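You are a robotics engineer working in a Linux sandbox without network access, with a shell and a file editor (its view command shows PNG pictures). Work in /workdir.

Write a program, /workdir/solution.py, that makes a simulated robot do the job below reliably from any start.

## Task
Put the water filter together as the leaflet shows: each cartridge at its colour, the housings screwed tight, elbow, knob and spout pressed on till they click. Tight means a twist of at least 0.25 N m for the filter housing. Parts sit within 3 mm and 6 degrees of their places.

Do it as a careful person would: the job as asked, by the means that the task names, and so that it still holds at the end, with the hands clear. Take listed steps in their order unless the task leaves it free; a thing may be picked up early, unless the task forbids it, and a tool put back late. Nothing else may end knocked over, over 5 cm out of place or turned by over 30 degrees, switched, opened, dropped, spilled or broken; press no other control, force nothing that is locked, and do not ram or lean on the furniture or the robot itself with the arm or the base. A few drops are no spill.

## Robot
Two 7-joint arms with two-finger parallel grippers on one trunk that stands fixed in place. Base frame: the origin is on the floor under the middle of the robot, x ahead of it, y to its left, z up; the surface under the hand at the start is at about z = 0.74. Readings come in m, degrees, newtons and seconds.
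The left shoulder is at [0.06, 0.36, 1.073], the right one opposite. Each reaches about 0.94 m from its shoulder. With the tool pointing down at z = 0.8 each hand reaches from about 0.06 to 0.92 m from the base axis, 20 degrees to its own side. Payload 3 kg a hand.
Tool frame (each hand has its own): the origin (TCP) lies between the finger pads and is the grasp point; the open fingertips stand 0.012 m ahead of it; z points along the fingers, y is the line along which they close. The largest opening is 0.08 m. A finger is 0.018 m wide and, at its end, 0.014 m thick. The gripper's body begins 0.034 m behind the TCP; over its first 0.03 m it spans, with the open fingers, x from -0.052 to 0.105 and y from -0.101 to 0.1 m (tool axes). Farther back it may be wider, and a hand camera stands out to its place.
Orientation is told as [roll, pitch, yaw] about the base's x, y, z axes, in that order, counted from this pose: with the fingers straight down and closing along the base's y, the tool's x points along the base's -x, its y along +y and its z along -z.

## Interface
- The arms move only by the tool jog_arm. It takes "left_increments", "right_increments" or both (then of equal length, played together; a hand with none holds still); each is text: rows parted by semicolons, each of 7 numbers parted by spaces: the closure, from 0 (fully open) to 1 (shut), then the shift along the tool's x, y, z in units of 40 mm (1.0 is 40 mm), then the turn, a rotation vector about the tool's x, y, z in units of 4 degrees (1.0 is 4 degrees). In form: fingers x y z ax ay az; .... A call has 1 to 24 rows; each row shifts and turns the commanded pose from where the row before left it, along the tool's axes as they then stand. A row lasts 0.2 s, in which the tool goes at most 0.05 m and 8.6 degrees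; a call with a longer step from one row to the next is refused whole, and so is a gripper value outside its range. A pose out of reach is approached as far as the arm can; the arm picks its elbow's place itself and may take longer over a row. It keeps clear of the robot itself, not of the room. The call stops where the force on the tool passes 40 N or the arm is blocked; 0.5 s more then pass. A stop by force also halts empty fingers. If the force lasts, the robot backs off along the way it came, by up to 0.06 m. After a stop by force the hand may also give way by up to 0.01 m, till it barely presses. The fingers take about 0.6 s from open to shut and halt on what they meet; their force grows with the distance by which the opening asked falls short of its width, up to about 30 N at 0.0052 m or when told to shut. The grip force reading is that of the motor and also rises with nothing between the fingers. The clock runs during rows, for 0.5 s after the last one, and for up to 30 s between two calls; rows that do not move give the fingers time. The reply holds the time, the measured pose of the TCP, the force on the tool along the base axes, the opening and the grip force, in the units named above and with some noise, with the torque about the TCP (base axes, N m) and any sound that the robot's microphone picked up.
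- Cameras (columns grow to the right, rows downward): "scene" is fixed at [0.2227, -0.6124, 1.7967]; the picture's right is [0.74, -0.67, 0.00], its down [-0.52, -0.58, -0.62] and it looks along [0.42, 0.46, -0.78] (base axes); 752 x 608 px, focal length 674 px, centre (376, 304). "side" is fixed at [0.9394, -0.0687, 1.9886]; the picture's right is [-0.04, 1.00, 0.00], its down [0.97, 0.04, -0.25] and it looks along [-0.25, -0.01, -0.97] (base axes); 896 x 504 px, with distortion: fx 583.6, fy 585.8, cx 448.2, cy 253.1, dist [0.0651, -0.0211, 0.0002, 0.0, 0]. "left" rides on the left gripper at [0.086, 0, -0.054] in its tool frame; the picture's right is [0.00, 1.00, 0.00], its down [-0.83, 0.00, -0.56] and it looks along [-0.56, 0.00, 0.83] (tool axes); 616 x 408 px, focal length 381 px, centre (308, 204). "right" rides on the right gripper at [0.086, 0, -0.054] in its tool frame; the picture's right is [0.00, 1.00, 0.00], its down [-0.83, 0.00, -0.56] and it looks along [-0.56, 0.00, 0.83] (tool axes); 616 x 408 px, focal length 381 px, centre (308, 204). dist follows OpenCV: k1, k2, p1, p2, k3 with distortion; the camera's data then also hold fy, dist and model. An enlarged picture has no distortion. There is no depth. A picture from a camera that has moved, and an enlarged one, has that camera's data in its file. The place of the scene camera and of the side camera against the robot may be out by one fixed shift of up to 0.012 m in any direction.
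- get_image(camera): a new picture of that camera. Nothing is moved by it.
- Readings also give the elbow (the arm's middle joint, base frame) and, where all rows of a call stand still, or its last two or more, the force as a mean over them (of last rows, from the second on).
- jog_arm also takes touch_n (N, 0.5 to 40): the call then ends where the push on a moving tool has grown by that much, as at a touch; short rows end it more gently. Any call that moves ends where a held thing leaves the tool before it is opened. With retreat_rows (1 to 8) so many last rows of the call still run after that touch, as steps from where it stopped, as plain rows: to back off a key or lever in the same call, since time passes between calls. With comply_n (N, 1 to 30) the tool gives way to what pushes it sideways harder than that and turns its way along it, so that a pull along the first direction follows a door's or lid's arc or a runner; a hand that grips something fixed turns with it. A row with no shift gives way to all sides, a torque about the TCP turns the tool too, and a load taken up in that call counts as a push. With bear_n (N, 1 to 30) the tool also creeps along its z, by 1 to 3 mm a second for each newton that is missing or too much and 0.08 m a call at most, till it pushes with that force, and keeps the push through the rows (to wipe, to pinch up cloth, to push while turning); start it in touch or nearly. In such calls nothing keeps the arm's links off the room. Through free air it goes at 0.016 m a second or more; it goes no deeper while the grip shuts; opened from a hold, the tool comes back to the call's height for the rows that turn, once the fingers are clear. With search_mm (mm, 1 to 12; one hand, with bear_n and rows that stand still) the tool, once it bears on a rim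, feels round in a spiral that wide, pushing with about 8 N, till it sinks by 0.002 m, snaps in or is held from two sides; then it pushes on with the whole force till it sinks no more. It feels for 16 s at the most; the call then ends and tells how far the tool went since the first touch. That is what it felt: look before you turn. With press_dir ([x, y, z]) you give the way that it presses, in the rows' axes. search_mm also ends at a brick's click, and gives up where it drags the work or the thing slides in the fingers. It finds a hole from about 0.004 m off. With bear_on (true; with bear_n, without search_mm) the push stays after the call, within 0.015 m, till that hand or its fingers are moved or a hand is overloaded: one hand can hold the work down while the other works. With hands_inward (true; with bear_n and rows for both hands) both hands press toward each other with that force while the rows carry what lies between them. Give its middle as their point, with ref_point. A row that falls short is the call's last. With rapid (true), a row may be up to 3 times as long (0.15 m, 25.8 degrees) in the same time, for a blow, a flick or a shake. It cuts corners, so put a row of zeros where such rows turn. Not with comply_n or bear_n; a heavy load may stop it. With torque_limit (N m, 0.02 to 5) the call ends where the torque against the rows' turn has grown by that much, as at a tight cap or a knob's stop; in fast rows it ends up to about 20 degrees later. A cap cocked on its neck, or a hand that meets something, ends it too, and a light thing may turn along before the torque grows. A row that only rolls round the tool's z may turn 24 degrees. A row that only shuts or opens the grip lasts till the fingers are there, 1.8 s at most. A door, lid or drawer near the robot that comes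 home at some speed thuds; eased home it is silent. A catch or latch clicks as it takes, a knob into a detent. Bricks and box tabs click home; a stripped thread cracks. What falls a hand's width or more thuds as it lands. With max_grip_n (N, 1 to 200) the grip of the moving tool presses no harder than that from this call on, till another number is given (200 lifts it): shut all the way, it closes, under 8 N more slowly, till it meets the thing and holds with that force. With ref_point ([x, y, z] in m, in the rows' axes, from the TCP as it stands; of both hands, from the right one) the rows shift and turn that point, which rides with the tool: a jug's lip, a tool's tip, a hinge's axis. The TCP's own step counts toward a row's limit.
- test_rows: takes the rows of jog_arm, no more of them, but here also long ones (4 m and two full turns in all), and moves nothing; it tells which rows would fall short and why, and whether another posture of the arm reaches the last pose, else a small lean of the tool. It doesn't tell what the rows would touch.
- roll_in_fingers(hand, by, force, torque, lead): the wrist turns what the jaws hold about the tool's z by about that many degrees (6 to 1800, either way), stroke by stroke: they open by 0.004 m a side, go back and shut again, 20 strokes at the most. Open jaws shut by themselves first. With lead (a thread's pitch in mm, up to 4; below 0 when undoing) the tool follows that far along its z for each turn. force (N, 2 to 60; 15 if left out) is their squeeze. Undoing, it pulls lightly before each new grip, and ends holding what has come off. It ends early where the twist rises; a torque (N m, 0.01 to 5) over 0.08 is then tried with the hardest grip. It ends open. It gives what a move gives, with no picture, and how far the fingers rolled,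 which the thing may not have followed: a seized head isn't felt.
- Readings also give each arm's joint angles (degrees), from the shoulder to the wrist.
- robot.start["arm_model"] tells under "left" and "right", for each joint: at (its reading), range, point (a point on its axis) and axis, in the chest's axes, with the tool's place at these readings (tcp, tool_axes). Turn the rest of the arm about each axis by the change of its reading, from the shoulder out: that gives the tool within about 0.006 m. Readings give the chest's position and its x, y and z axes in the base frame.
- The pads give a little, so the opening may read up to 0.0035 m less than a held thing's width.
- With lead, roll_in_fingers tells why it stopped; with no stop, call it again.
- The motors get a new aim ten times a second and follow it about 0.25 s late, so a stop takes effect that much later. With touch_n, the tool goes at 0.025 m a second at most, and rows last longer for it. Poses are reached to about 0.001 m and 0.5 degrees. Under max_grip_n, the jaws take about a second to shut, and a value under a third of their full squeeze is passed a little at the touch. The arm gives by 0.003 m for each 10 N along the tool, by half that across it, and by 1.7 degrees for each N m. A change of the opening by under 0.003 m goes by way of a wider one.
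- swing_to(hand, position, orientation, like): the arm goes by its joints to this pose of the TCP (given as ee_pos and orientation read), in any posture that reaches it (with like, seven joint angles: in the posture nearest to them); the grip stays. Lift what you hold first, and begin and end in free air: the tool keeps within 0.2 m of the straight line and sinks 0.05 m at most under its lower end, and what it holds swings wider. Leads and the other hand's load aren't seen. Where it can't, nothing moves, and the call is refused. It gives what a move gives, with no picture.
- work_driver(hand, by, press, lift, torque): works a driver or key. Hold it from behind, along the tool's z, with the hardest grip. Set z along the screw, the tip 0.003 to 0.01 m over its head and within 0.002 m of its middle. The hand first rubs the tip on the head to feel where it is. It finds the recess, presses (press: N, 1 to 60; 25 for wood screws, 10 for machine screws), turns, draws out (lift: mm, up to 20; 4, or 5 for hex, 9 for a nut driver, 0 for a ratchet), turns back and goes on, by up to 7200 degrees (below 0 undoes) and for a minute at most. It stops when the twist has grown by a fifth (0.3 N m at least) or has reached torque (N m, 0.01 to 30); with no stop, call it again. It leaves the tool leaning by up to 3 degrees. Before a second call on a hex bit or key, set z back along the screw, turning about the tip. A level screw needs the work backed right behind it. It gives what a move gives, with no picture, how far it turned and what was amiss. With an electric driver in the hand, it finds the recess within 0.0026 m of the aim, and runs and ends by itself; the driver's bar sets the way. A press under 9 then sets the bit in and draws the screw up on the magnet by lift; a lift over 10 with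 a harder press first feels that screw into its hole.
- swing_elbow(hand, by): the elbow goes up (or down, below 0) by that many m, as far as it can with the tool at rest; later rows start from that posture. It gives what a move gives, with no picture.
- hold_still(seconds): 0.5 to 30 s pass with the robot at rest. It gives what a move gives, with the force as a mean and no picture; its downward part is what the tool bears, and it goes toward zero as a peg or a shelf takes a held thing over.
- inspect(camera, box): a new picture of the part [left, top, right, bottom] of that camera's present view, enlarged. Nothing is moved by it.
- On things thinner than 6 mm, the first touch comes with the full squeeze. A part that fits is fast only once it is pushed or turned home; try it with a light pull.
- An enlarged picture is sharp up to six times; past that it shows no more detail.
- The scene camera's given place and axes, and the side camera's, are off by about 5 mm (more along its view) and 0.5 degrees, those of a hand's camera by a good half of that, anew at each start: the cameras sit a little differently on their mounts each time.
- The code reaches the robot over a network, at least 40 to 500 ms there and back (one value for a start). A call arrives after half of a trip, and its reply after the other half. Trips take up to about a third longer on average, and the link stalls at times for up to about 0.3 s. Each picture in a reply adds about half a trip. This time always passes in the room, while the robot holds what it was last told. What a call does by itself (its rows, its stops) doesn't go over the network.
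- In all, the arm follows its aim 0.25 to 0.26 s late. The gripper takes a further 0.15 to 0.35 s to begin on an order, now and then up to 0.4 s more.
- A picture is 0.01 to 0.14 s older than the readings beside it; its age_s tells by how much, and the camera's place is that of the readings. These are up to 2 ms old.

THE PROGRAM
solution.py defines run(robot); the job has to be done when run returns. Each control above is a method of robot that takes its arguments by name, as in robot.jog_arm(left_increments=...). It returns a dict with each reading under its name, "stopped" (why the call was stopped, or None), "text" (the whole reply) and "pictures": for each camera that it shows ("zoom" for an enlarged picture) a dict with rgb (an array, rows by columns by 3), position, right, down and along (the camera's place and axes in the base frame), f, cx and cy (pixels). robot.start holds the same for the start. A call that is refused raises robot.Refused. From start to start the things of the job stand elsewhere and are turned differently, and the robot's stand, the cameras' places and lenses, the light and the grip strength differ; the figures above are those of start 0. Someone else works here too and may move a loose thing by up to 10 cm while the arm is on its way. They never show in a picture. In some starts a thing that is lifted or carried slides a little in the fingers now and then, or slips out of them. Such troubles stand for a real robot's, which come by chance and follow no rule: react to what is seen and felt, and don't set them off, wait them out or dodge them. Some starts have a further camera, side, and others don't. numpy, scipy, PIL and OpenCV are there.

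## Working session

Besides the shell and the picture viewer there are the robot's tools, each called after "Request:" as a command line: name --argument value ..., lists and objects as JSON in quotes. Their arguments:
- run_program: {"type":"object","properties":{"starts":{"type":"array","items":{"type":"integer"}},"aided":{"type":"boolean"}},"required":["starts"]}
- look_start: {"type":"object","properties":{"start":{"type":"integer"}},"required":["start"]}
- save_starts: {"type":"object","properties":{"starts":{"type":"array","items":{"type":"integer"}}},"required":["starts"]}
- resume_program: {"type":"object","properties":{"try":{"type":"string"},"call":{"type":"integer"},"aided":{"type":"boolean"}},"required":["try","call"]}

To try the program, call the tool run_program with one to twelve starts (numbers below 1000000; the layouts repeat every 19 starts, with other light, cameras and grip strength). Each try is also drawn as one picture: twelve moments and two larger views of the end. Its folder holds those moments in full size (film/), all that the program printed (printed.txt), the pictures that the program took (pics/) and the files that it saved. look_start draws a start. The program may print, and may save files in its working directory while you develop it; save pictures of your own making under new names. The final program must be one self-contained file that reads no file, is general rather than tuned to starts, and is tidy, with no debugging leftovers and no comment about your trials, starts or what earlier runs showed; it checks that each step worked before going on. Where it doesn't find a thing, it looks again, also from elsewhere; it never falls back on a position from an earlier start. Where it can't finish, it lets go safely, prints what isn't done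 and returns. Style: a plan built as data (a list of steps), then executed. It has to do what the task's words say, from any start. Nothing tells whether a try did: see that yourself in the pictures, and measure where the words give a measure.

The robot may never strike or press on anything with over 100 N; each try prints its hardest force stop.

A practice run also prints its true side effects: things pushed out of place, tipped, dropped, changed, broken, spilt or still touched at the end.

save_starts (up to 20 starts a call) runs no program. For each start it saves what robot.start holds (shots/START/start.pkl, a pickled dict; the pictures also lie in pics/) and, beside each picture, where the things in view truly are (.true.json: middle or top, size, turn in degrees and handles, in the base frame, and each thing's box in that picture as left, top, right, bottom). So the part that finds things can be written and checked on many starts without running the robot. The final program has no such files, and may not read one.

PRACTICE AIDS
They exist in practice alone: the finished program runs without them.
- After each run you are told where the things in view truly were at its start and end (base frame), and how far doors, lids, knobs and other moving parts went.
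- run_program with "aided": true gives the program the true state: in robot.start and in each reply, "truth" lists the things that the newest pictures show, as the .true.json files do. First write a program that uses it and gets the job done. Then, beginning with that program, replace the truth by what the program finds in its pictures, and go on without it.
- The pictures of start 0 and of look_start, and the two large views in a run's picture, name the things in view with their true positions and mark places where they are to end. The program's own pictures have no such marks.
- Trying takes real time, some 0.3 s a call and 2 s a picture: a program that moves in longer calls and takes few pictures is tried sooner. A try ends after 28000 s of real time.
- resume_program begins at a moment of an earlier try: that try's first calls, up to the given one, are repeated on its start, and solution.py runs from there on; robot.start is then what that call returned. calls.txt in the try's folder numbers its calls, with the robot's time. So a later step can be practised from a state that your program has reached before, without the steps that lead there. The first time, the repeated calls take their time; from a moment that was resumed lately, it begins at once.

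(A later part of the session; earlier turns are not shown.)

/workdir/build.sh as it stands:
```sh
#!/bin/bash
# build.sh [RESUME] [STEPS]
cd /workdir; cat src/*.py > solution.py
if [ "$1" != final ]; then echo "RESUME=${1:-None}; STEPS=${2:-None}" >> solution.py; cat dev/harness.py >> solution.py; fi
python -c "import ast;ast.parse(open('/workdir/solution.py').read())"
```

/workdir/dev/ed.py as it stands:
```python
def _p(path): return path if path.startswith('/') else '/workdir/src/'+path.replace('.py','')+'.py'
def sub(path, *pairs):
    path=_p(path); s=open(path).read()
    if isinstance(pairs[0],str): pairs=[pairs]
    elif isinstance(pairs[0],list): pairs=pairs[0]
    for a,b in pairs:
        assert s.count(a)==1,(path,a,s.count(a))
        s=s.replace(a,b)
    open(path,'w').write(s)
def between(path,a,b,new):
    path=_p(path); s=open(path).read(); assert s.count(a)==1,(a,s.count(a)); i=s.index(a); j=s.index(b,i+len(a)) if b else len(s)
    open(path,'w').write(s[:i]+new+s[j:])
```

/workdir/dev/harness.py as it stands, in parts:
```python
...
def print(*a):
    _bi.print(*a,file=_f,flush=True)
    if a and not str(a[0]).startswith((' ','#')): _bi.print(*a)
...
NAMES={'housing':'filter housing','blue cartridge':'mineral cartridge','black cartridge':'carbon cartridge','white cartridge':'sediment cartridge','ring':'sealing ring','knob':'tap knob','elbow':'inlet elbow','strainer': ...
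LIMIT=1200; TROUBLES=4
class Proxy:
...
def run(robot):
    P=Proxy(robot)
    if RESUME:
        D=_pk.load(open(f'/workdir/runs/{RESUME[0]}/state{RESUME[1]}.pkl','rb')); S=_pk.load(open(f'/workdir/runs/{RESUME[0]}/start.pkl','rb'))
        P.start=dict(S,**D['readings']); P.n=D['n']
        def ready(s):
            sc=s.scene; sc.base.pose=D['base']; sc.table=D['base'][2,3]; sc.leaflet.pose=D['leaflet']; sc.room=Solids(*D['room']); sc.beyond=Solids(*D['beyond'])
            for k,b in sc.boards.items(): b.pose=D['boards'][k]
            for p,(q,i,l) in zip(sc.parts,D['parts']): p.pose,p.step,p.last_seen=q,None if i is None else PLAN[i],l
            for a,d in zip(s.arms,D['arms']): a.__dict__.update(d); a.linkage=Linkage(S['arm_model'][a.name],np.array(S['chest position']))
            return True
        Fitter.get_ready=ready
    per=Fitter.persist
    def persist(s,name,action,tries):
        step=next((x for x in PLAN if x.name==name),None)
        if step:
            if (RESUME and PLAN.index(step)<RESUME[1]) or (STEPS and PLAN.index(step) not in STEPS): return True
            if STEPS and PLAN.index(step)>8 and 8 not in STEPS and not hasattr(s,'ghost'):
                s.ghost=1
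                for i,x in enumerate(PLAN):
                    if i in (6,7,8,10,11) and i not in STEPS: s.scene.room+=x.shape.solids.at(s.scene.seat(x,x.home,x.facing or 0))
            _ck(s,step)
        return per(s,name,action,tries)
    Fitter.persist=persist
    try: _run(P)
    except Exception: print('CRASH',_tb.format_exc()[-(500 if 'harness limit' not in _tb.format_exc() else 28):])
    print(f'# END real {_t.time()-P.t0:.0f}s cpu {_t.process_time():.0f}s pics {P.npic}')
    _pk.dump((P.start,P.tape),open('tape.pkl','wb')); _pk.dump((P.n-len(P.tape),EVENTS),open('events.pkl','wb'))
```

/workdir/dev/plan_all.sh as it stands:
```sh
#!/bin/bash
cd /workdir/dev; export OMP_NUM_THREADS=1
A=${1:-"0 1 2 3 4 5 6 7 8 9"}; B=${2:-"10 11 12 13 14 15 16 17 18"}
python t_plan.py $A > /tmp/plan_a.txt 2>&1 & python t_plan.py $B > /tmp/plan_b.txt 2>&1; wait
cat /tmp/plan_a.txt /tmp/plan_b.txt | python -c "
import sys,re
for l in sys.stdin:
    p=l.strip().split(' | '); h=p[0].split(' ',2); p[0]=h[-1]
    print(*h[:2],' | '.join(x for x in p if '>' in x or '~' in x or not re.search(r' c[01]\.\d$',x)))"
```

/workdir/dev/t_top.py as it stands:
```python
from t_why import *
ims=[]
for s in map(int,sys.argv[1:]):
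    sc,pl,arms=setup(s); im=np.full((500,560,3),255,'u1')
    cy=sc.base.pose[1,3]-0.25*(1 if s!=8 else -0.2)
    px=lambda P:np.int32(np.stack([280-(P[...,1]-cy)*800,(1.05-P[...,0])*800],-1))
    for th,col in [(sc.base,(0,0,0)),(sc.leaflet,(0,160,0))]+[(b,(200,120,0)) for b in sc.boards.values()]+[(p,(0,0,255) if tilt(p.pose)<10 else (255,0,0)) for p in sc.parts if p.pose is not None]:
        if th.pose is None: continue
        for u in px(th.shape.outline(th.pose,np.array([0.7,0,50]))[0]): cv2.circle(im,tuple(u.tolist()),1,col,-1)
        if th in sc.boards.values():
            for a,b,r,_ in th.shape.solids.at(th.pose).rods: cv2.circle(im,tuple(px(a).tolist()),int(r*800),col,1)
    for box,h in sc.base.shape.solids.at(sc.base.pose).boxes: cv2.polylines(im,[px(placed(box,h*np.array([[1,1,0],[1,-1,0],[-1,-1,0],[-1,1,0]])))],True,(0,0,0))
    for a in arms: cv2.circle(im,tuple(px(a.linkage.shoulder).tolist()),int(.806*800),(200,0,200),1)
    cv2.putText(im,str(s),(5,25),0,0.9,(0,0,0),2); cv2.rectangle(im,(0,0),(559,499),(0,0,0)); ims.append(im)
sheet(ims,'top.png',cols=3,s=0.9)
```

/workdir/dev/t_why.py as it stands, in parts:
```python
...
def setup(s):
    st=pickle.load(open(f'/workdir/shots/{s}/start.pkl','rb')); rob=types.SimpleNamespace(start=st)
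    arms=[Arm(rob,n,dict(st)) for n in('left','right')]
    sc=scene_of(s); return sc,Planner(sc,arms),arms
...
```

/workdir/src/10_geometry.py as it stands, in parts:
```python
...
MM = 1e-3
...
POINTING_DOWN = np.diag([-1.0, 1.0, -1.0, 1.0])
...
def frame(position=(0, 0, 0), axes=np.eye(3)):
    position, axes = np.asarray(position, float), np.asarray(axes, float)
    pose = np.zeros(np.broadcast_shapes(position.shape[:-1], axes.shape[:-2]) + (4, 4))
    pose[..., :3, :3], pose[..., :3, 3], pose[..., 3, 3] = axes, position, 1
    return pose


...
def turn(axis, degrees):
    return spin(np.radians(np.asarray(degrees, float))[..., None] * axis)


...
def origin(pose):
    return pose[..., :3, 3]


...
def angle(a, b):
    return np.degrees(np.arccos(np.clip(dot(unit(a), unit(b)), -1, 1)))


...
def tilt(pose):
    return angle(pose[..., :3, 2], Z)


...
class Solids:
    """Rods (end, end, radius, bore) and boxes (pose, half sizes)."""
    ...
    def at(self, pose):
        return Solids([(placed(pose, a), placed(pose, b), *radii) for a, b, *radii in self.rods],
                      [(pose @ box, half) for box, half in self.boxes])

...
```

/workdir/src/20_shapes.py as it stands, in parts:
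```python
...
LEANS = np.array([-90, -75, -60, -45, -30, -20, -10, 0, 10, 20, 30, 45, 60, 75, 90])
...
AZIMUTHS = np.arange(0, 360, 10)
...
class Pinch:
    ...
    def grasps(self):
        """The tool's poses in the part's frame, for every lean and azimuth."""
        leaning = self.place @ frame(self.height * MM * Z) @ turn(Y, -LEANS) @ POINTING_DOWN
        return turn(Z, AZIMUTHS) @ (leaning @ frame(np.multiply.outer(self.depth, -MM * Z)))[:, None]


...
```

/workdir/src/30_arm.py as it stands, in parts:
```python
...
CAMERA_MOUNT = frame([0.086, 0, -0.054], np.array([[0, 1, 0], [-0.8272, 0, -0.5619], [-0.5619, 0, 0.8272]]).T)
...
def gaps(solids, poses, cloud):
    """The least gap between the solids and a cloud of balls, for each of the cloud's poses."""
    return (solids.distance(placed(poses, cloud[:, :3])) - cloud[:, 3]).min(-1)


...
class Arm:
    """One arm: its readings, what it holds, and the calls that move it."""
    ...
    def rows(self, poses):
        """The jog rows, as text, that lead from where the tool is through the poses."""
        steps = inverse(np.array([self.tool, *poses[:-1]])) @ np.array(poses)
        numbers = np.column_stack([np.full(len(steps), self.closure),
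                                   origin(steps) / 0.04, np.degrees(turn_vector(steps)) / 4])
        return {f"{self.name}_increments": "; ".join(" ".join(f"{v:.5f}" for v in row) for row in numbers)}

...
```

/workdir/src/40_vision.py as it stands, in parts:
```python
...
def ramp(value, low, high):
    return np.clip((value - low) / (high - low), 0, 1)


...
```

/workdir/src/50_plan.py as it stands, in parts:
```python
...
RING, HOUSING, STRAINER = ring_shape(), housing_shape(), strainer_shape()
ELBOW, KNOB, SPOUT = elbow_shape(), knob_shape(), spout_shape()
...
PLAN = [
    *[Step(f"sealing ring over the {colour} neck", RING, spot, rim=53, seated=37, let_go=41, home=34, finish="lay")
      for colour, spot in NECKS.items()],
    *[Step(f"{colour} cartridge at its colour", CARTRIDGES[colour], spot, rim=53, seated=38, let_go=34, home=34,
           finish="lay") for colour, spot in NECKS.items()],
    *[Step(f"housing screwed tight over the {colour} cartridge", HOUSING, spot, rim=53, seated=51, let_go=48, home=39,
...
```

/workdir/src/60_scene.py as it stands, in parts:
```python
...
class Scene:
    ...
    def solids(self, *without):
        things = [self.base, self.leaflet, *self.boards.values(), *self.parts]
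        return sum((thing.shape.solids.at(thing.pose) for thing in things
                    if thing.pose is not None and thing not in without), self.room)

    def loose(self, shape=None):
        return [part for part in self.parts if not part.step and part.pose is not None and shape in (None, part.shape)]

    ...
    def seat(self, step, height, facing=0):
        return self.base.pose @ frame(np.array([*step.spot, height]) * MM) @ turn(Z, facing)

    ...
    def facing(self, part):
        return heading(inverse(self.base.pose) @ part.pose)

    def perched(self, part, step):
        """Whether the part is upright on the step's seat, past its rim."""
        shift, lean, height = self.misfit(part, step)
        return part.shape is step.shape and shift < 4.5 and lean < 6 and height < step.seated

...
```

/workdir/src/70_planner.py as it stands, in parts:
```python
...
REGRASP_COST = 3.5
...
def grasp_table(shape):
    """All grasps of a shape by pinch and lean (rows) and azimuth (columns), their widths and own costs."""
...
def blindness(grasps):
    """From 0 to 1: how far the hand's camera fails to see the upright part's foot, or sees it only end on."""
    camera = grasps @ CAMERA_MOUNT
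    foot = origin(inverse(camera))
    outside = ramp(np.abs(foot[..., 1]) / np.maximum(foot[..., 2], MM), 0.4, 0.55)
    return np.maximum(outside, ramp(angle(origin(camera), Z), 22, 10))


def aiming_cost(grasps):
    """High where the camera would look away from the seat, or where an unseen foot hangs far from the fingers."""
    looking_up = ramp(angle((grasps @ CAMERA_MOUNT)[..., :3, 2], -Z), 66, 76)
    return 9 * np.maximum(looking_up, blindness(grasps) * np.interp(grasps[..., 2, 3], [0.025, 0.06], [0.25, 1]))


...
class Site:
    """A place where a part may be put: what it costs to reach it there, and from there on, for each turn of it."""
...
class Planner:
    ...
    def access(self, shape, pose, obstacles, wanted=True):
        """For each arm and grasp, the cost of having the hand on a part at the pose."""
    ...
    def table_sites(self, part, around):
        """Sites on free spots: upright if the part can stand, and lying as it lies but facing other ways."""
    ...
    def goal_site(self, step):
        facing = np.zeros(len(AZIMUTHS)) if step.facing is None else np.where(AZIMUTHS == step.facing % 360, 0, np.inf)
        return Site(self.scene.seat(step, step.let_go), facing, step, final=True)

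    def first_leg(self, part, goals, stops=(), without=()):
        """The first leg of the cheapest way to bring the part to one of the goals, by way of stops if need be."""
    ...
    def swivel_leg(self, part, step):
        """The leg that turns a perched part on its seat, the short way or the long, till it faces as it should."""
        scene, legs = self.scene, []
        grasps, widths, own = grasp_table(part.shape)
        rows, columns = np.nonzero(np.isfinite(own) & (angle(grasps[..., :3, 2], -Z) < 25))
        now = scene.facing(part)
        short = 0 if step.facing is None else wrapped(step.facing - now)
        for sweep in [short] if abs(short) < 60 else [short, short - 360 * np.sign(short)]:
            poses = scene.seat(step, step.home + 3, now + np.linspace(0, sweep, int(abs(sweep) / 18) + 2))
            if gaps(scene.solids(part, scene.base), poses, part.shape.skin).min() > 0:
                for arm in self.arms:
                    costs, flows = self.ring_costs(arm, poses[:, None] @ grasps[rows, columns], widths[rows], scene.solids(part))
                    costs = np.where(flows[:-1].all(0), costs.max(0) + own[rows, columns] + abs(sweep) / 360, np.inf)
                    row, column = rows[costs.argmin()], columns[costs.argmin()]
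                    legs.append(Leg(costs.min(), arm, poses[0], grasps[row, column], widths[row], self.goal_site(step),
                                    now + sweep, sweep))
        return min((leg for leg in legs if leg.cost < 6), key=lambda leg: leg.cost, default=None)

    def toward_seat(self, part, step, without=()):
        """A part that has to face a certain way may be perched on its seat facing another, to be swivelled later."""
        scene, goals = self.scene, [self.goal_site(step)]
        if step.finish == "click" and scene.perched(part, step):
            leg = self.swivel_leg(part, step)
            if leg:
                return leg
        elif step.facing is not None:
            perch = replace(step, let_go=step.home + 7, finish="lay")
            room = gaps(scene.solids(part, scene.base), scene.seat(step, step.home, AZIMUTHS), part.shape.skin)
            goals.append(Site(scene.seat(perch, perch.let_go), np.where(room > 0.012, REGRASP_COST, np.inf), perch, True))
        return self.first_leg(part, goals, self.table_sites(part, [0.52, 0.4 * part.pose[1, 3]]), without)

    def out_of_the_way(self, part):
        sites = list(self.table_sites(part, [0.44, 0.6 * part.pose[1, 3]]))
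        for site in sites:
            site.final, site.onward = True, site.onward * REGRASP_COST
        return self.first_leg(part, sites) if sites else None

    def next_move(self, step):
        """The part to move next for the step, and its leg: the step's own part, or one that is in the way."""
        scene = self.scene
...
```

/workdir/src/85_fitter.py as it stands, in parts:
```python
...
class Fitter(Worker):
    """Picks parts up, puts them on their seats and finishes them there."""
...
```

```bash
cd /workdir/dev; python - <<'E'
from ed import *
between('70_planner','def aiming_cost','@dataclass(eq=False)\nclass Site','''def aiming_cost(grasps):
    """High where the camera would look away from the seat, or where the foot hangs unseen or far from the fingers."""
    looking_up, lever = ramp(angle((grasps @ CAMERA_MOUNT)[..., :3, 2], -Z), 66, 76), grasps[..., 2, 3]
    return 9 * np.maximum(looking_up, blindness(grasps) * np.interp(lever, [0.025, 0.06], [0.25, 1])) + 20 * (lever > 0.12)


''')
E
OMP_NUM_THREADS=1 python t_why.py 14:elbow 7:elbow 8:elbow 18:elbow;  OMP_NUM_THREADS=1 python t_plan.py 14 | tr '|' '\n'; OMP_NUM_THREADS=1 python t_top.py 14 7 8 18 13 15
```

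```text
14 elbow base [666.7 -21.3 740.4] origin [ 628.3 -214.5  754.6] bearing 76 tilt 89 y_up -1.0 room 4 reach [1 4] ok [1 4]
     ['p1 a90 z80 c1.8', 'p1 a90 z70 c1.9', 'p1 a90 z90 c2.6', 'p1 a75 z70 c2.8']
7 elbow base [667.4  28.5 740.5] origin [ 687.8 -153.8  754.5] bearing 91 tilt 89 y_up 1.0 room 0 reach [0 0] ok [0 0]
     []
8 elbow base [666.9 128.  740.2] origin [616.1 -47.5 755.3] bearing 51 tilt 77 y_up -0.8 room 1 reach [1 1] ok [1 1]
     ['p1 a90 z60 c2.6']
18 elbow base [716.6  78.  740.7] origin [ 693.9 -119.4  754.9] bearing 111 tilt 89 y_up 1.0 room 7 reach [5 6] ok [5 6]
     ['p1 a90 z280 c1.9', 'p1 a-90 z100 c1.9', 'p1 a90 z290 c2.1', 'p1 a-90 z110 c2.4', 'p1 a-90 z90 c2.6', 'p1 a90 z270 c2.7', 'p4 a0 z330 c4.0']
14 24s rin:l p0 a0 t0 r-10/60 c0.1 
 rin:l p0 a0 t0 r30/-70 c0.1 
 rin:l p0 a10 t10 r170/-40 c0.3 
 whi:l p0 a0 t0 r-170/60 c0.0 
 bla>stand:l p0 a-75 t16 r-179/-70 c5.2 
 bla:l p0 a0 t0 r170/50 c0.0 
 blu:l p0 a-10 t10 r-0/150 c0.1 
 hou:r p0 a0 t0 r-90/-50 c0.0 
 hou:r p0 a0 t0 r-90/-60 c0.0 
 hou>lie:r p3 a-75 t17 r-24/134 c8.6 
 hou:r p0 a30 t60 r135/160 c3.2 
 str:r p0 a30 t30 r-180/-10 c0.4 
 elbow:FAIL 
 kno:r p0 a30 t30 r-170/-10 c1.2 
 spo>seat:r p0 a-75 t20 r-170/170 c9.7 
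 spo~190:r p5 a-10 t10 r-100/90 c1.6
```

View /workdir/view/top.png

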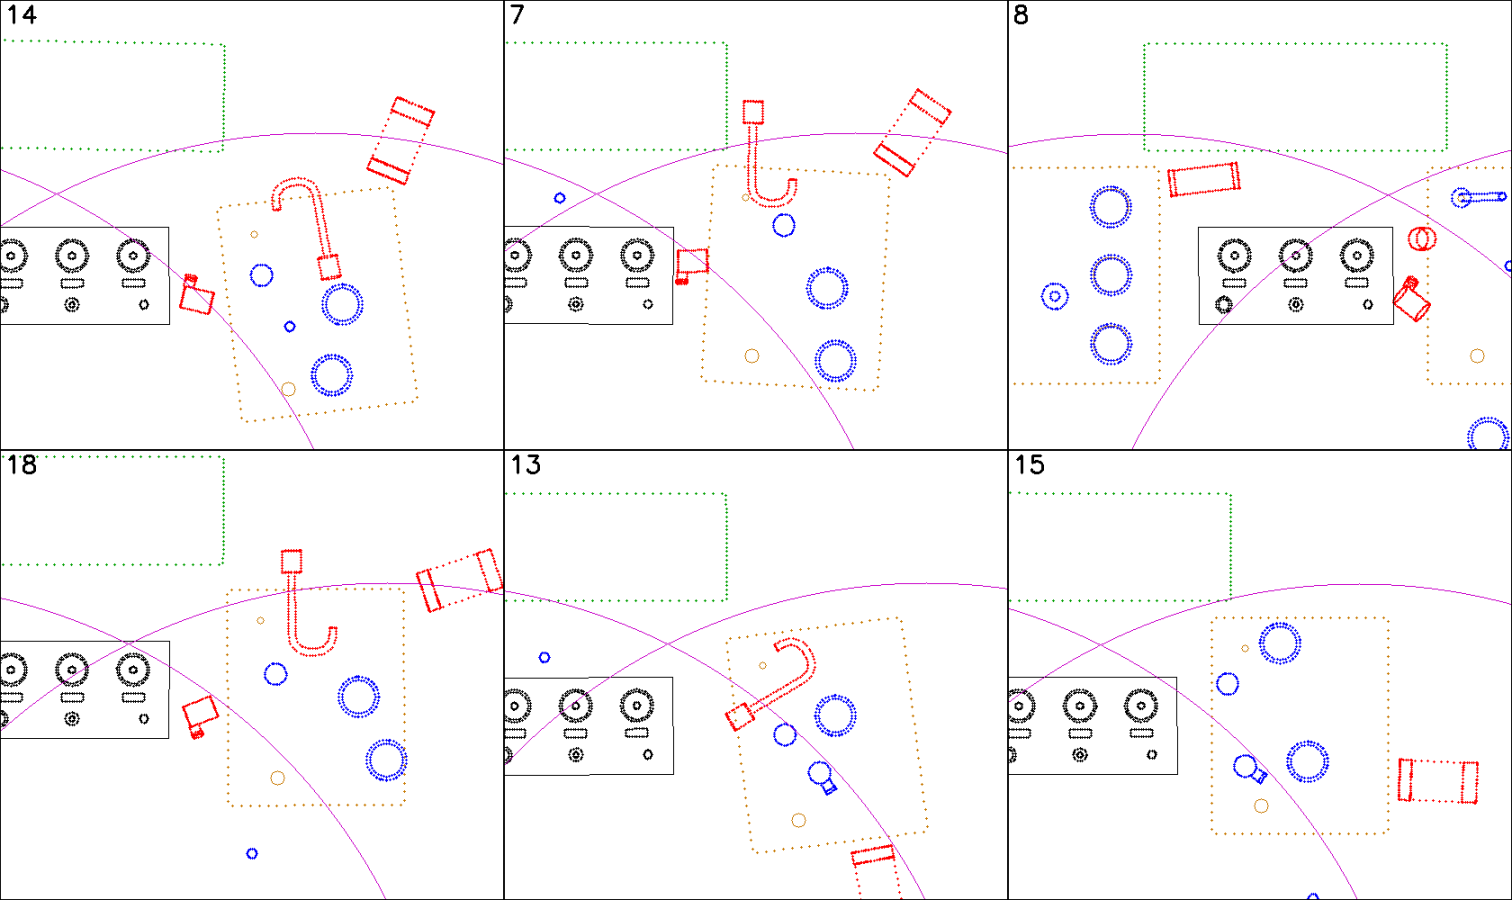

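```bash
cd /workdir/dev; OMP_NUM_THREADS=1 python - <<'E'
from t_why import *
sc,pl,arms=setup(14)
for step in PLAN[:10]:
    for p in sc.loose(step.shape)[:1]: p.step=step; p.pose=sc.seat(step,step.home,step.facing or 0)
part=sc.loose(ELBOW)[0]; G,W,O=grasp_table(ELBOW)
for around in [.52,0],[.52,-.086]:
  for site in pl.table_sites(part,around):
    A=pl.access(ELBOW,site.pose,sc.solids(part))+O
    print(origin(site.pose)*1e3,round(tilt(site.pose)),np.isfinite(A).sum((1,2)),[f"p{r//15} a{LEANS[r%15]}" for r in np.flatnonzero(np.isfinite(A).any((0,2)))] if tilt(site.pose)>10 else '')
l=pl.toward_seat(part,PLAN[10]); print(l and l.cost)
E
```

```text
[460.    0.  740.4] 0 [292 292] 
[469.7 -20.7 755. ] 90 [26 29] ['p1 a-90', 'p1 a-75', 'p1 a-60', 'p1 a45', 'p1 a60', 'p1 a75', 'p1 a90', 'p4 a0', 'p5 a0']
[481.5  -7.8 755. ] 90 [31 30] ['p1 a-90', 'p1 a-75', 'p1 a-60', 'p1 a45', 'p1 a60', 'p1 a75', 'p1 a90', 'p4 a0', 'p5 a0']
[480.7   9.7 755. ] 90 [29 27] ['p1 a-90', 'p1 a-75', 'p1 a-60', 'p1 a45', 'p1 a60', 'p1 a75', 'p1 a90', 'p4 a0', 'p5 a0']
[ 440.  -120.   740.4] 0 [307 280] 
[460.  -80.  740.4] 0 [305 284] 
[ 469.7 -100.7  755. ] 90 [30 27] ['p1 a-90', 'p1 a-75', 'p1 a-60', 'p1 a45', 'p1 a60', 'p1 a75', 'p1 a90', 'p4 a0', 'p5 a0']
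[481.5 -87.8 755. ] 90 [31 28] ['p1 a-90', 'p1 a-75', 'p1 a-60', 'p1 a45', 'p1 a60', 'p1 a75', 'p1 a90', 'p4 a0', 'p5 a0']
[480.7 -70.3 755. ] 90 [29 26] ['p1 a-90', 'p1 a-75', 'p1 a-60', 'p1 a45', 'p1 a60', 'p1 a75', 'p1 a90', 'p4 a0', 'p5 a0']
[420.   40.  740.4] 0 [288 297] 
None
```

```bash
cd /workdir/dev; OMP_NUM_THREADS=1 python - <<'E'
from t_why import *
sc,pl,arms=setup(14)
for step in PLAN[:10]:
    for p in sc.loose(step.shape)[:1]: p.step=step; p.pose=sc.seat(step,step.home,step.facing or 0)
part=sc.loose(ELBOW)[0]; G,W,O=grasp_table(ELBOW); ob=sc.solids(part)
f=lambda A:[f"{'lr'[a]} p{r//15} a{LEANS[r%15]} z{AZIMUTHS[np.isfinite(A[a,r])].tolist()}" for a,r in np.argwhere(np.isfinite(A).any(2))]
print('pick',f(pl.access(ELBOW,part.pose,ob)+O))
S=list(pl.table_sites(part,[.52,-.086]))
print('lie',f(pl.access(ELBOW,S[2].pose,ob)+O))
A=pl.access(ELBOW,S[0].pose,ob); print('stand',sorted({f"p{r//15} a{LEANS[r%15]}" for a,r in np.argwhere(np.isfinite(A).any(2))}))
A=pl.access(ELBOW,sc.seat(PLAN[10],41),ob); print('perch',[x for x in f(A) if 'p1' in x or 'p4' in x])
E
```

```text
pick ['l p1 a75 z[70]', 'r p1 a75 z[70]', 'r p1 a90 z[70, 80, 90]']
lie ['l p1 a-90 z[250, 260, 270]', 'l p1 a-75 z[250, 260]', 'l p1 a-60 z[250, 260]', 'l p1 a45 z[70]', 'l p1 a60 z[70, 80]', 'l p1 a75 z[70, 80]', 'l p1 a90 z[70, 80, 90]', 'l p4 a0 z[120, 130, 140, 150, 160, 170, 180, 190]', 'l p5 a0 z[0, 10, 20, 30, 320, 330, 340, 350]', 'r p1 a-90 z[250, 260, 270]', 'r p1 a-75 z[250, 260]', 'r p1 a-60 z[260]', 'r p1 a60 z[80]', 'r p1 a75 z[70, 80]', 'r p1 a90 z[70, 80, 90]', 'r p4 a0 z[120, 130, 140, 150, 160, 170, 180, 190]', 'r p5 a0 z[0, 10, 20, 30, 320, 330, 340, 350]']
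stand ['p0 a-10', 'p0 a-20', 'p0 a-30', 'p0 a-45', 'p0 a-60', 'p0 a0', 'p0 a10', 'p0 a20', 'p0 a30', 'p1 a-10', 'p1 a-20', 'p1 a-30', 'p1 a-45', 'p1 a0', 'p1 a10', 'p1 a20', 'p1 a30', 'p2 a-10', 'p2 a-20', 'p2 a-30', 'p2 a-45', 'p2 a-60', 'p2 a0', 'p2 a10', 'p2 a20', 'p2 a30', 'p3 a-10', 'p3 a-20', 'p3 a-30', 'p3 a-45', 'p3 a-60', 'p3 a0', 'p3 a10', 'p3 a20', 'p3 a30']
perch ['l p1 a-75 z[80, 90, 100, 110, 120, 180, 190, 200]', 'l p1 a-60 z[80, 90, 100, 110, 190, 200, 210, 220]', 'l p1 a-45 z[90, 100, 110, 120, 180, 190, 200, 210]', 'l p1 a-30 z[100, 110, 120, 210]', 'l p1 a-20 z[110, 120]', 'l p1 a10 z[300]', 'l p1 a20 z[0, 10, 20, 290, 300, 310, 320, 330, 340, 350]', 'l p1 a30 z[0, 10, 20, 30, 280, 290, 300, 310, 320, 330, 340, 350]', 'l p1 a45 z[0, 10, 20, 30, 270, 280, 290, 300, 310]', 'r p1 a-75 z[130, 140, 150, 160, 170, 180]', 'r p1 a-60 z[120, 130, 140, 150, 160, 170, 180, 190]', 'r p1 a-45 z[110, 120, 130, 140, 150, 160, 170, 180, 190, 200, 210]', 'r p1 a-30 z[100, 110, 120, 210]', 'r p1 a-20 z[110, 120]', 'r p1 a10 z[300]', 'r p1 a20 z[0, 10, 20, 290, 300, 310, 320, 330, 340, 350]', 'r p1 a30 z[0, 10, 20, 30, 280, 290, 300, 310, 320, 330, 340, 350]', 'r p1 a45 z[0, 10, 20, 30, 290, 300, 310, 320, 330, 340, 350]']
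```

```bash
cd /workdir/dev; python - <<'E'
from ed import *
sub('60_scene','''    def perched(self, part, step):''','''    def leeway(self, step, facings):
        """How far the step's part keeps from the housings when it sits on its seat, for each facing."""
        housings = [HOUSING.solids.at(self.seat(other, other.home)) for other in PLAN if other.shape is HOUSING]
        return gaps(sum(housings, Solids()), self.seat(step, step.home, facings), step.shape.skin)

    def perched(self, part, step):''')
sub('70_planner',[('''            poses = scene.seat(step, step.home + 3, now + np.linspace(0, sweep, int(abs(sweep) / 18) + 2))
            if gaps(scene.solids(part, scene.base), poses, part.shape.skin).min() > 0:
''','''            facings = now + np.linspace(0, sweep, int(abs(sweep) / 18) + 2)
            poses = scene.seat(step, step.home + 3, facings)
            if scene.leeway(step, facings[1:]).min() > 2 * MM:
'''),
('''            room = gaps(scene.solids(part, scene.base), scene.seat(step, step.home, AZIMUTHS), part.shape.skin)
            goals.append(Site(scene.seat(perch, perch.let_go), np.where(room > 0.012, REGRASP_COST, np.inf), perch, True))
''','''            onward = np.where(scene.leeway(step, AZIMUTHS) > 0.012, REGRASP_COST, np.inf)
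            goals.append(Site(scene.seat(perch, perch.let_go), onward, perch, final=True))
''')])
E
time ./plan_all.sh "1 2 4 5 6 7" "8 10 14 16 18" | sed -E 's/\| (hou|whi|bla|blu|str)[^|]*//g'
```

```text
1 28s whi>stand:l p0 a45 t23 r-85/140 c4.4 | spo>lie:r p15 a-10 t6 r79/75 c16.1 | spo>seat:l p0 a-75 t15 r-45/-160 c8.8 | spo~160:r p5 a0 t0 r-70/90 c1.0
2 22s spo>lie:r p15 a20 t21 r87/165 c16.6 | spo>seat:r p0 a-75 t15 r45/-90 c8.8 | spo~90:r p5 a0 t0 r0/90 c0.8
4 23s hou>stand:r p1 a-90 t1 r84/90 c6.5 | spo>seat:r p2 a-75 t17 r-75/-90 c16.0 | spo~80:r p5 a0 t0 r10/90 c0.7
5 25s spo>lie:r p3 a-75 t19 r23/-0 c16.4 | spo>seat:r p0 a-75 t15 r-0/-90 c8.7 | spo~90:l p4 a0 t0 r-180/-90 c0.8
6 29s hou>stand:r p1 a-90 t10 r102/60 c6.3 | spo>lie:r p2 a75 t19 r-97/135 c14.6 | spo>seat:r p0 a-75 t15 r-45/-90 c8.4 | spo~90:r p5 a0 t0 r0/90 c0.8
7 24s bla>stand:l p1 a-75 t15 r-103/-60 c5.4 | elb>lie:r p1 a90 t7 r91/135 c6.0 | elb:l p1 a-75 t15 r-45/-170 c5.3 | spo>seat:r p1 a-75 t14 r-2/-90 c14.2 | spo~90:r p5 a0 t0 r-0/90 c0.8
8 18s white cartridge:FAIL | elb>lie:r p1 a90 t13 r51/-180 c14.3 | elb>seat:r p1 a-75 t19 r2/170 c7.0 | elb>stand:l p0 a-30 t30 r110/-130 c5.5 | spo:r p3 a-10 t10 r92/90 c2.0
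10 27s whi>stand:l p1 a-75 t15 r4/-90 c5.9 | spo>lie:r p15 a20 t14 r23/164 c16.2 | spo>seat:r p0 a-75 t15 r44/-90 c9.0 | spo~80:r p5 a0 t0 r10/90 c0.7
14 32s bla>stand:l p0 a-75 t16 r-179/-70 c5.2 | elb>lie:r p1 a90 t4 r76/-180 c13.7 | elb>seat:l p1 a-75 t16 r-1/90 c7.2 | elb:l p0 a-30 t30 r-150/100 c4.5 | spo>seat:r p0 a-75 t20 r-170/-90 c8.0 | spo~90:r p5 a0 t0 r0/90 c0.8
16 26s hou>stand:r p1 a-90 t0 r79/80 c6.4 | spo>lie:r p0 a-90 t4 r-88/0 c15.7 | spo>seat:l p0 a-75 t15 r-0/-170 c8.4 | spo~170:r p5 a-10 t10 r-80/90 c1.0
18 32s bla:l p0 a30 t33 r-69/-120 c2.2 | elb>lie:r p1 a90 t4 r111/180 c12.2 | elb:r p1 a-75 t16 r-1/-170 c5.6 | spo>lie:r p0 a60 t29 r-180/135 c14.9 | spo>seat:l p0 a-75 t15 r-45/-160 c8.6 | spo~160:r p5 a-10 t10 r-70/90 c1.0
real	2m32.107s
user	4m35.675s
sys	0m3.463s
```

```bash
cd /workdir/dev; python - <<'E'
from ed import *
between('70_planner','''    def toward_seat(self''','''    def out_of_the_way''','''    def toward_seat(self, part, step, without=()):
        """A part that has to face a certain way may first be perched on its seat facing another.

        From there it is swivelled, if the hand has room for that, or else picked up anew.
        """
        scene = self.scene
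        goals, stops = [self.goal_site(step)], self.table_sites(part, [0.52, 0.4 * part.pose[1, 3]])
        if step.finish == "click" and scene.perched(part, step):
            leg = self.swivel_leg(part, step)
            if leg:
                return leg
        elif step.facing is not None:
            perch = replace(step, let_go=step.home + 7, finish="lay")
            pose, barred = scene.seat(perch, perch.let_go), np.where(scene.leeway(step, AZIMUTHS) > 0.012, 0, np.inf)
            if part.shape.edges[:, 2].max() > HOUSING.edges[:, 2].max():
                goals.append(Site(pose, barred + REGRASP_COST, perch, final=True))
            else:
                stops = [Site(pose, barred + 1, perch), *stops]
        return self.first_leg(part, goals, stops, without)

''')
sub('70_planner',[("(angle(grasps[..., :3, 2], -Z) < 25))","(angle(grasps[..., :3, 2], -Z) < 35))"),
("np.interp(lever, [0.025, 0.06], [0.25, 1])","np.interp(lever, [0.025, 0.06], [0.25, 1.3])")])
sub('/workdir/dev/harness.py',[("    per=Fitter.persist\n","""    if PROBE:
        a=Arm(P,'right',dict(P.start))
        for lean,x0 in (45,.925),(0,.84):
            T=[frame([x0+.003*i,-.36,.75])@turn(Y,-lean)@POINTING_DOWN for i in range(14)]
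            print('# probe',lean,robot.test_rows(**a.rows(T))['text'][:900])
    per=Fitter.persist
"""),("LIMIT=1200; TROUBLES=4","LIMIT=1900; TROUBLES=5; PROBE=1")])
E
cd ..; ./build.sh None "[1,4,7,12]"
```

```text
(no output)
```

Request:
run_program --starts '[1,2,5,8,10,16]' --aided true

```text
start 1: the program ran to its end; ended at 602 s after 362 calls; force stops 0; side effects: none; picture: runs/021_start1/film.png
truly, at the start (base frame, m): sealing ring middle [0.522, 0.225, 0.76], turned 102.0 degrees; sediment cartridge middle [0.687, 0.15, 0.776], turned -177.0 degrees; sealing ring middle [0.615, 0.245, 0.76], turned 102.0 degrees; carbon cartridge middle [0.505, 0.304, 0.795], turned -32.0 degrees; sealing ring middle [0.708, 0.265, 0.76], turned 102.0 degrees; mineral cartridge middle [0.547, 0.162, 0.795], turned -64.0 degrees; thimble strainer middle [0.614, -0.179, 0.754], turned -121.0 degrees; filter housing middle [0.435, -0.409, 0.767], turned 86.0 degrees; filter housing middle [0.647, -0.5, 0.794], turned -98.0 degrees; filter housing middle [0.774, -0.522, 0.767], turned 10.0 degrees; inlet elbow middle [0.576, -0.369, 0.77], turned 103.0 degrees; tap knob middle [0.656, -0.376, 0.76], turned 147.0 degrees; swivel spout middle [0.779, -0.306, 0.753], turned -131.0 degrees; cartridge board middle [0.603, 0.298, 0.75], turned -78.0 degrees; water filter base middle [0.667, -0.022, 0.768], turned -90.0 degrees; housing board middle [0.667, -0.327, 0.754], turned -90.0 degrees
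truly, at the end (base frame, m): sealing ring middle [0.522, 0.225, 0.76], turned 102.0 degrees; sediment cartridge middle [0.688, 0.15, 0.775], turned -176.0 degrees; sealing ring middle [0.696, -0.022, 0.776], turned 162.0 degrees; carbon cartridge middle [0.695, -0.021, 0.821], turned 118.0 degrees; sealing ring middle [0.708, 0.265, 0.76], turned 102.0 degrees; mineral cartridge middle [0.547, 0.162, 0.795], turned -64.0 degrees; thimble strainer middle [0.614, -0.179, 0.754], turned -121.0 degrees; filter housing middle [0.435, -0.409, 0.767], turned 86.0 degrees; filter housing middle [0.695, -0.022, 0.833], turned -67.0 degrees; filter housing middle [0.774, -0.522, 0.767], turned 10.0 degrees; inlet elbow middle [0.579, -0.367, 0.77], turned 103.0 degrees; tap knob middle [0.659, -0.374, 0.76], turned 147.0 degrees; swivel spout middle [0.627, -0.146, 0.847], turned -91.0 degrees
black cartri..t its colour: the black cartridge is not where it was
spout clicke..nto its post: reaching: stopped in row 1 (left hand): TOUCH
spout clicke..nto its post: reaching: stopped in row 1 (right hand): TOUCH
The water filter is put together.

start 2: the program ran to its end; ended at 536 s after 321 calls; force stops 0; side effects: none; picture: runs/021_start2/film.png
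truly, at the start (base frame, m): sealing ring middle [0.574, 0.375, 0.76], turned 91.0 degrees; sediment cartridge middle [0.688, 0.541, 0.795], turned 106.0 degrees; sealing ring middle [0.669, 0.377, 0.76], turned 91.0 degrees; carbon cartridge middle [0.468, 0.393, 0.787], turned -70.0 degrees; sealing ring middle [0.764, 0.378, 0.76], turned 91.0 degrees; mineral cartridge middle [0.636, 0.436, 0.795], turned -173.0 degrees; thimble strainer middle [0.784, -0.161, 0.762], turned 140.0 degrees; filter housing middle [0.529, -0.238, 0.802], turned 10.0 degrees; filter housing middle [0.63, -0.368, 0.794], turned -82.0 degrees; filter housing middle [0.788, -0.269, 0.802], turned 33.0 degrees; inlet elbow middle [0.634, -0.104, 0.77], turned -91.0 degrees; tap knob middle [0.671, -0.184, 0.76], turned 39.0 degrees; swivel spout middle [0.825, -0.124, 0.753], turned -123.0 degrees; housing board middle [0.673, -0.167, 0.754], turned -91.0 degrees; water filter base middle [0.667, 0.128, 0.768], turned -90.0 degrees; cartridge board middle [0.669, 0.432, 0.75], turned -89.0 degrees
truly, at the end (base frame, m): sealing ring middle [0.574, 0.375, 0.76], turned 91.0 degrees; sediment cartridge middle [0.688, 0.541, 0.795], turned 106.0 degrees; sealing ring middle [0.694, 0.128, 0.776], turned 90.0 degrees; carbon cartridge middle [0.694, 0.128, 0.821], turned -91.0 degrees; sealing ring middle [0.764, 0.378, 0.76], turned 91.0 degrees; mineral cartridge middle [0.636, 0.436, 0.795], turned -173.0 degrees; thimble strainer middle [0.784, -0.159, 0.762], turned 140.0 degrees; filter housing middle [0.695, 0.128, 0.833], turned -150.0 degrees; filter housing middle [0.63, -0.368, 0.794], turned -82.0 degrees; filter housing middle [0.788, -0.268, 0.802], turned 33.0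 degrees; inlet elbow middle [0.633, -0.103, 0.77], turned -90.0 degrees; tap knob middle [0.671, -0.183, 0.76], turned 39.0 degrees; swivel spout middle [0.626, 0.004, 0.847], turned -91.0 degrees; lemon curd jar middle [0.442, -0.622, 0.775], turned -90.0 degrees
spout clicke..nto its post: reaching: stopped in row 1 (right hand): TOUCH
spout clicke..nto its post: the spout is not where it was
The water filter is put together.

start 5: the program ran to its end; ended at 429 s after 266 calls; force stops 0; side effects: none; picture: runs/021_start5/film.png
truly, at the start (base frame, m): sealing ring middle [0.576, 0.391, 0.76], turned 90.0 degrees; sediment cartridge middle [0.741, 0.477, 0.795], turned 19.0 degrees; sealing ring middle [0.671, 0.39, 0.76], turned 90.0 degrees; carbon cartridge middle [0.401, 0.331, 0.787], turned -152.0 degrees; sealing ring middle [0.766, 0.39, 0.76], turned 90.0 degrees; mineral cartridge middle [0.578, 0.472, 0.795], turned -164.0 degrees; thimble strainer middle [0.441, 0.105, 0.754], turned -72.0 degrees; filter housing middle [0.552, -0.285, 0.802], turned -98.0 degrees; filter housing middle [0.635, -0.241, 0.802], turned 91.0 degrees; filter housing middle [0.769, -0.242, 0.802], turned -7.0 degrees; inlet elbow middle [0.603, -0.15, 0.77], turned -139.0 degrees; tap knob middle [0.662, -0.049, 0.757], turned 170.0 degrees; swivel spout middle [0.853, -0.124, 0.751], turned -68.0 degrees; water filter base middle [0.667, 0.128, 0.768], turned -90.0 degrees; housing board middle [0.633, -0.181, 0.754], turned -89.0 degrees; cartridge board middle [0.672, 0.445, 0.75], turned -90.0 degrees
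truly, at the end (base frame, m): sealing ring middle [0.576, 0.391, 0.76], turned 90.0 degrees; sediment cartridge middle [0.741, 0.477, 0.795], turned 19.0 degrees; sealing ring middle [0.694, 0.128, 0.776], turned 69.0 degrees; carbon cartridge middle [0.696, 0.128, 0.821], turned -172.0 degrees; sealing ring middle [0.766, 0.39, 0.76], turned 90.0 degrees; mineral cartridge middle [0.578, 0.472, 0.795], turned -164.0 degrees; thimble strainer middle [0.441, 0.105, 0.754], turned -72.0 degrees; filter housing middle [0.552, -0.285, 0.802], turned -98.0 degrees; filter housing middle [0.695, 0.128, 0.833], turned -72.0 degrees; filter housing middle [0.769, -0.242, 0.802], turned -7.0 degrees; inlet elbow middle [0.603, -0.15, 0.77], turned -139.0 degrees; tap knob middle [0.662, -0.049, 0.757], turned 170.0 degrees; swivel spout middle [0.627, 0.004, 0.847], turned -91.0 degrees; lemon curd jar middle [0.442, -0.622, 0.775], turned -90.0 degrees
The water filter is put together.

start 8: the program ran to its end; ended at 358 s after 223 calls; force stops 0; side effects: none; picture: runs/021_start8/film.png
truly, at the start (base frame, m): sealing ring middle [0.573, 0.385, 0.76], turned 90.0 degrees; sediment cartridge middle [0.8, 0.256, 0.757], turned -173.0 degrees; sealing ring middle [0.668, 0.385, 0.76], turned 90.0 degrees; carbon cartridge middle [0.386, 0.319, 0.787], turned -169.0 degrees; sealing ring middle [0.763, 0.386, 0.76], turned 90.0 degrees; mineral cartridge middle [0.638, 0.463, 0.795], turned -179.0 degrees; thimble strainer middle [0.68, -0.17, 0.762], turned -35.0 degrees; filter housing middle [0.442, -0.14, 0.794], turned -4.0 degrees; filter housing middle [0.667, -0.237, 0.802], turned 90.0 degrees; filter housing middle [0.756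, -0.28, 0.802], turned 14.0 degrees; inlet elbow middle [0.635, -0.034, 0.755], turned 148.0 degrees; tap knob middle [0.719, -0.047, 0.758], turned -113.0 degrees; swivel spout middle [0.775, -0.126, 0.821], turned -90.0 degrees; cartridge board middle [0.667, 0.44, 0.75], turned -90.0 degrees; housing board middle [0.667, -0.177, 0.754], turned -90.0 degrees; water filter base middle [0.667, 0.128, 0.768], turned -90.0 degrees
truly, at the end (base frame, m): sealing ring middle [0.573, 0.385, 0.76], turned 90.0 degrees; sediment cartridge middle [0.8, 0.256, 0.757], turned -173.0 degrees; sealing ring middle [0.695, 0.128, 0.776], turned -80.0 degrees; carbon cartridge middle [0.695, 0.129, 0.821], turned -179.0 degrees; sealing ring middle [0.763, 0.386, 0.76], turned 90.0 degrees; mineral cartridge middle [0.638, 0.463, 0.795], turned -179.0 degrees; thimble strainer middle [0.68, -0.17, 0.762], turned -35.0 degrees; filter housing middle [0.442, -0.14, 0.794], turned -4.0 degrees; filter housing middle [0.695, 0.128, 0.833], turned -67.0 degrees; filter housing middle [0.756, -0.28, 0.802], turned 14.0 degrees; inlet elbow middle [0.635, -0.035, 0.755], turned 147.0 degrees; tap knob middle [0.719, -0.047, 0.758], turned -112.0 degrees; swivel spout middle [0.627, 0.004, 0.847], turned -90.0 degrees; lemon curd jar middle [0.442, -0.622, 0.775], turned -90.0 degrees
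The water filter is put together.

start 10: the program ran to its end; ended at 608 s after 363 calls; force stops 1, the hardest at 40 N; side effects: none; picture: runs/021_start10/film.png
truly, at the start (base frame, m): sealing ring middle [0.557, 0.309, 0.76], turned 88.0 degrees; sediment cartridge middle [0.869, 0.455, 0.758], turned -87.0 degrees; sealing ring middle [0.652, 0.306, 0.76], turned 88.0 degrees; carbon cartridge middle [0.541, 0.554, 0.757], turned -5.0 degrees; sealing ring middle [0.747, 0.303, 0.76], turned 88.0 degrees; mineral cartridge middle [0.679, 0.415, 0.795], turned 85.0 degrees; thimble strainer middle [0.476, 0.029, 0.754], turned -117.0 degrees; filter housing middle [0.571, -0.236, 0.802], turned 8.0 degrees; filter housing middle [0.591, -0.4, 0.794], turned 159.0 degrees; filter housing middle [0.841, -0.399, 0.767], turned 34.0 degrees; inlet elbow middle [0.6, -0.155, 0.77], turned 6.0 degrees; tap knob middle [0.713, -0.203, 0.76], turned -115.0 degrees; swivel spout middle [0.816, -0.209, 0.756], turned 170.0 degrees; cartridge board middle [0.654, 0.361, 0.75], turned -92.0 degrees; housing board middle [0.667, -0.227, 0.754], turned -90.0 degrees; water filter base middle [0.667, 0.078, 0.768], turned -90.0 degrees
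truly, at the end (base frame, m): sealing ring middle [0.557, 0.309, 0.76], turned 88.0 degrees; sediment cartridge middle [0.869, 0.455, 0.758], turned -87.0 degrees; sealing ring middle [0.652, 0.306, 0.76], turned 88.0 degrees; carbon cartridge middle [0.697, 0.077, 0.821], turned 85.0 degrees; sealing ring middle [0.695, 0.077, 0.776], turned 57.0 degrees; mineral cartridge middle [0.679, 0.415, 0.795], turned 85.0 degrees; thimble strainer middle [0.464, 0.066, 0.747], turned -158.0 degrees; filter housing middle [0.696, 0.077, 0.833], turned -81.0 degrees; filter housing middle [0.591, -0.4, 0.794], turned 159.0 degrees; filter housing middle [0.841, -0.399, 0.767], turned 34.0 degrees; inlet elbow middle [0.6, -0.155, 0.77], turned 6.0 degrees; tap knob middle [0.713, -0.203, 0.76], turned -115.0 degrees; swivel spout middle [0.627, -0.046, 0.847], turned -91.0 degrees
spout clicke..nto its post: the fingers closed to 0.000 m on the spout
spout clicke..nto its post: things have been moved
spout clicke..nto its post: the spout lies otherwise than planned
The water filter is put together.

start 16: the program ran to its end; ended at 702 s after 443 calls; force stops 0; side effects: none; picture: runs/021_start16/film.png
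truly, at the start (base frame, m): sealing ring middle [0.575, 0.167, 0.76], turned 91.0 degrees; sediment cartridge middle [0.728, 0.31, 0.795], turned -149.0 degrees; sealing ring middle [0.67, 0.169, 0.76], turned 91.0 degrees; carbon cartridge middle [0.44, 0.124, 0.787], turned -129.0 degrees; sealing ring middle [0.765, 0.17, 0.76], turned 91.0 degrees; mineral cartridge middle [0.619, 0.244, 0.795], turned 44.0 degrees; thimble strainer middle [0.684, -0.509, 0.754], turned 125.0 degrees; filter housing middle [0.523, -0.465, 0.802], turned -54.0 degrees; filter housing middle [0.615, -0.581, 0.767], turned -11.0 degrees; filter housing middle [0.801, -0.437, 0.802], turned -30.0 degrees; inlet elbow middle [0.613, -0.413, 0.77], turned 35.0 degrees; tap knob middle [0.69, -0.367, 0.76], turned -19.0 degrees; swivel spout middle [0.803, -0.284, 0.75], turned -174.0 degrees; cartridge board middle [0.669, 0.224, 0.75], turned -89.0 degrees; housing board middle [0.667, -0.377, 0.754], turned -90.0 degrees; water filter base middle [0.667, -0.072, 0.768], turned -90.0 degrees
truly, at the end (base frame, m): sealing ring middle [0.575, 0.167, 0.76], turned 91.0 degrees; sediment cartridge middle [0.728, 0.31, 0.795], turned -149.0 degrees; sealing ring middle [0.695, -0.071, 0.776], turned -100.0 degrees; carbon cartridge middle [0.694, -0.071, 0.821], turned 40.0 degrees; sealing ring middle [0.765, 0.17, 0.76], turned 91.0 degrees; mineral cartridge middle [0.619, 0.244, 0.795], turned 44.0 degrees; thimble strainer middle [0.684, -0.509, 0.754], turned 125.0 degrees; filter housing middle [0.523, -0.465, 0.802], turned -54.0 degrees; filter housing middle [0.615, -0.581, 0.767], turned -11.0 degrees; filter housing middle [0.695, -0.072, 0.833], turned -8.0 degrees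; inlet elbow middle [0.613, -0.413, 0.77], turned 35.0 degrees; tap knob middle [0.69, -0.367, 0.76], turned -19.0 degrees; swivel spout middle [0.627, -0.196, 0.847], turned -90.0 degrees
spout clicke..nto its post: the spout is not where it was
The water filter is put together.
```

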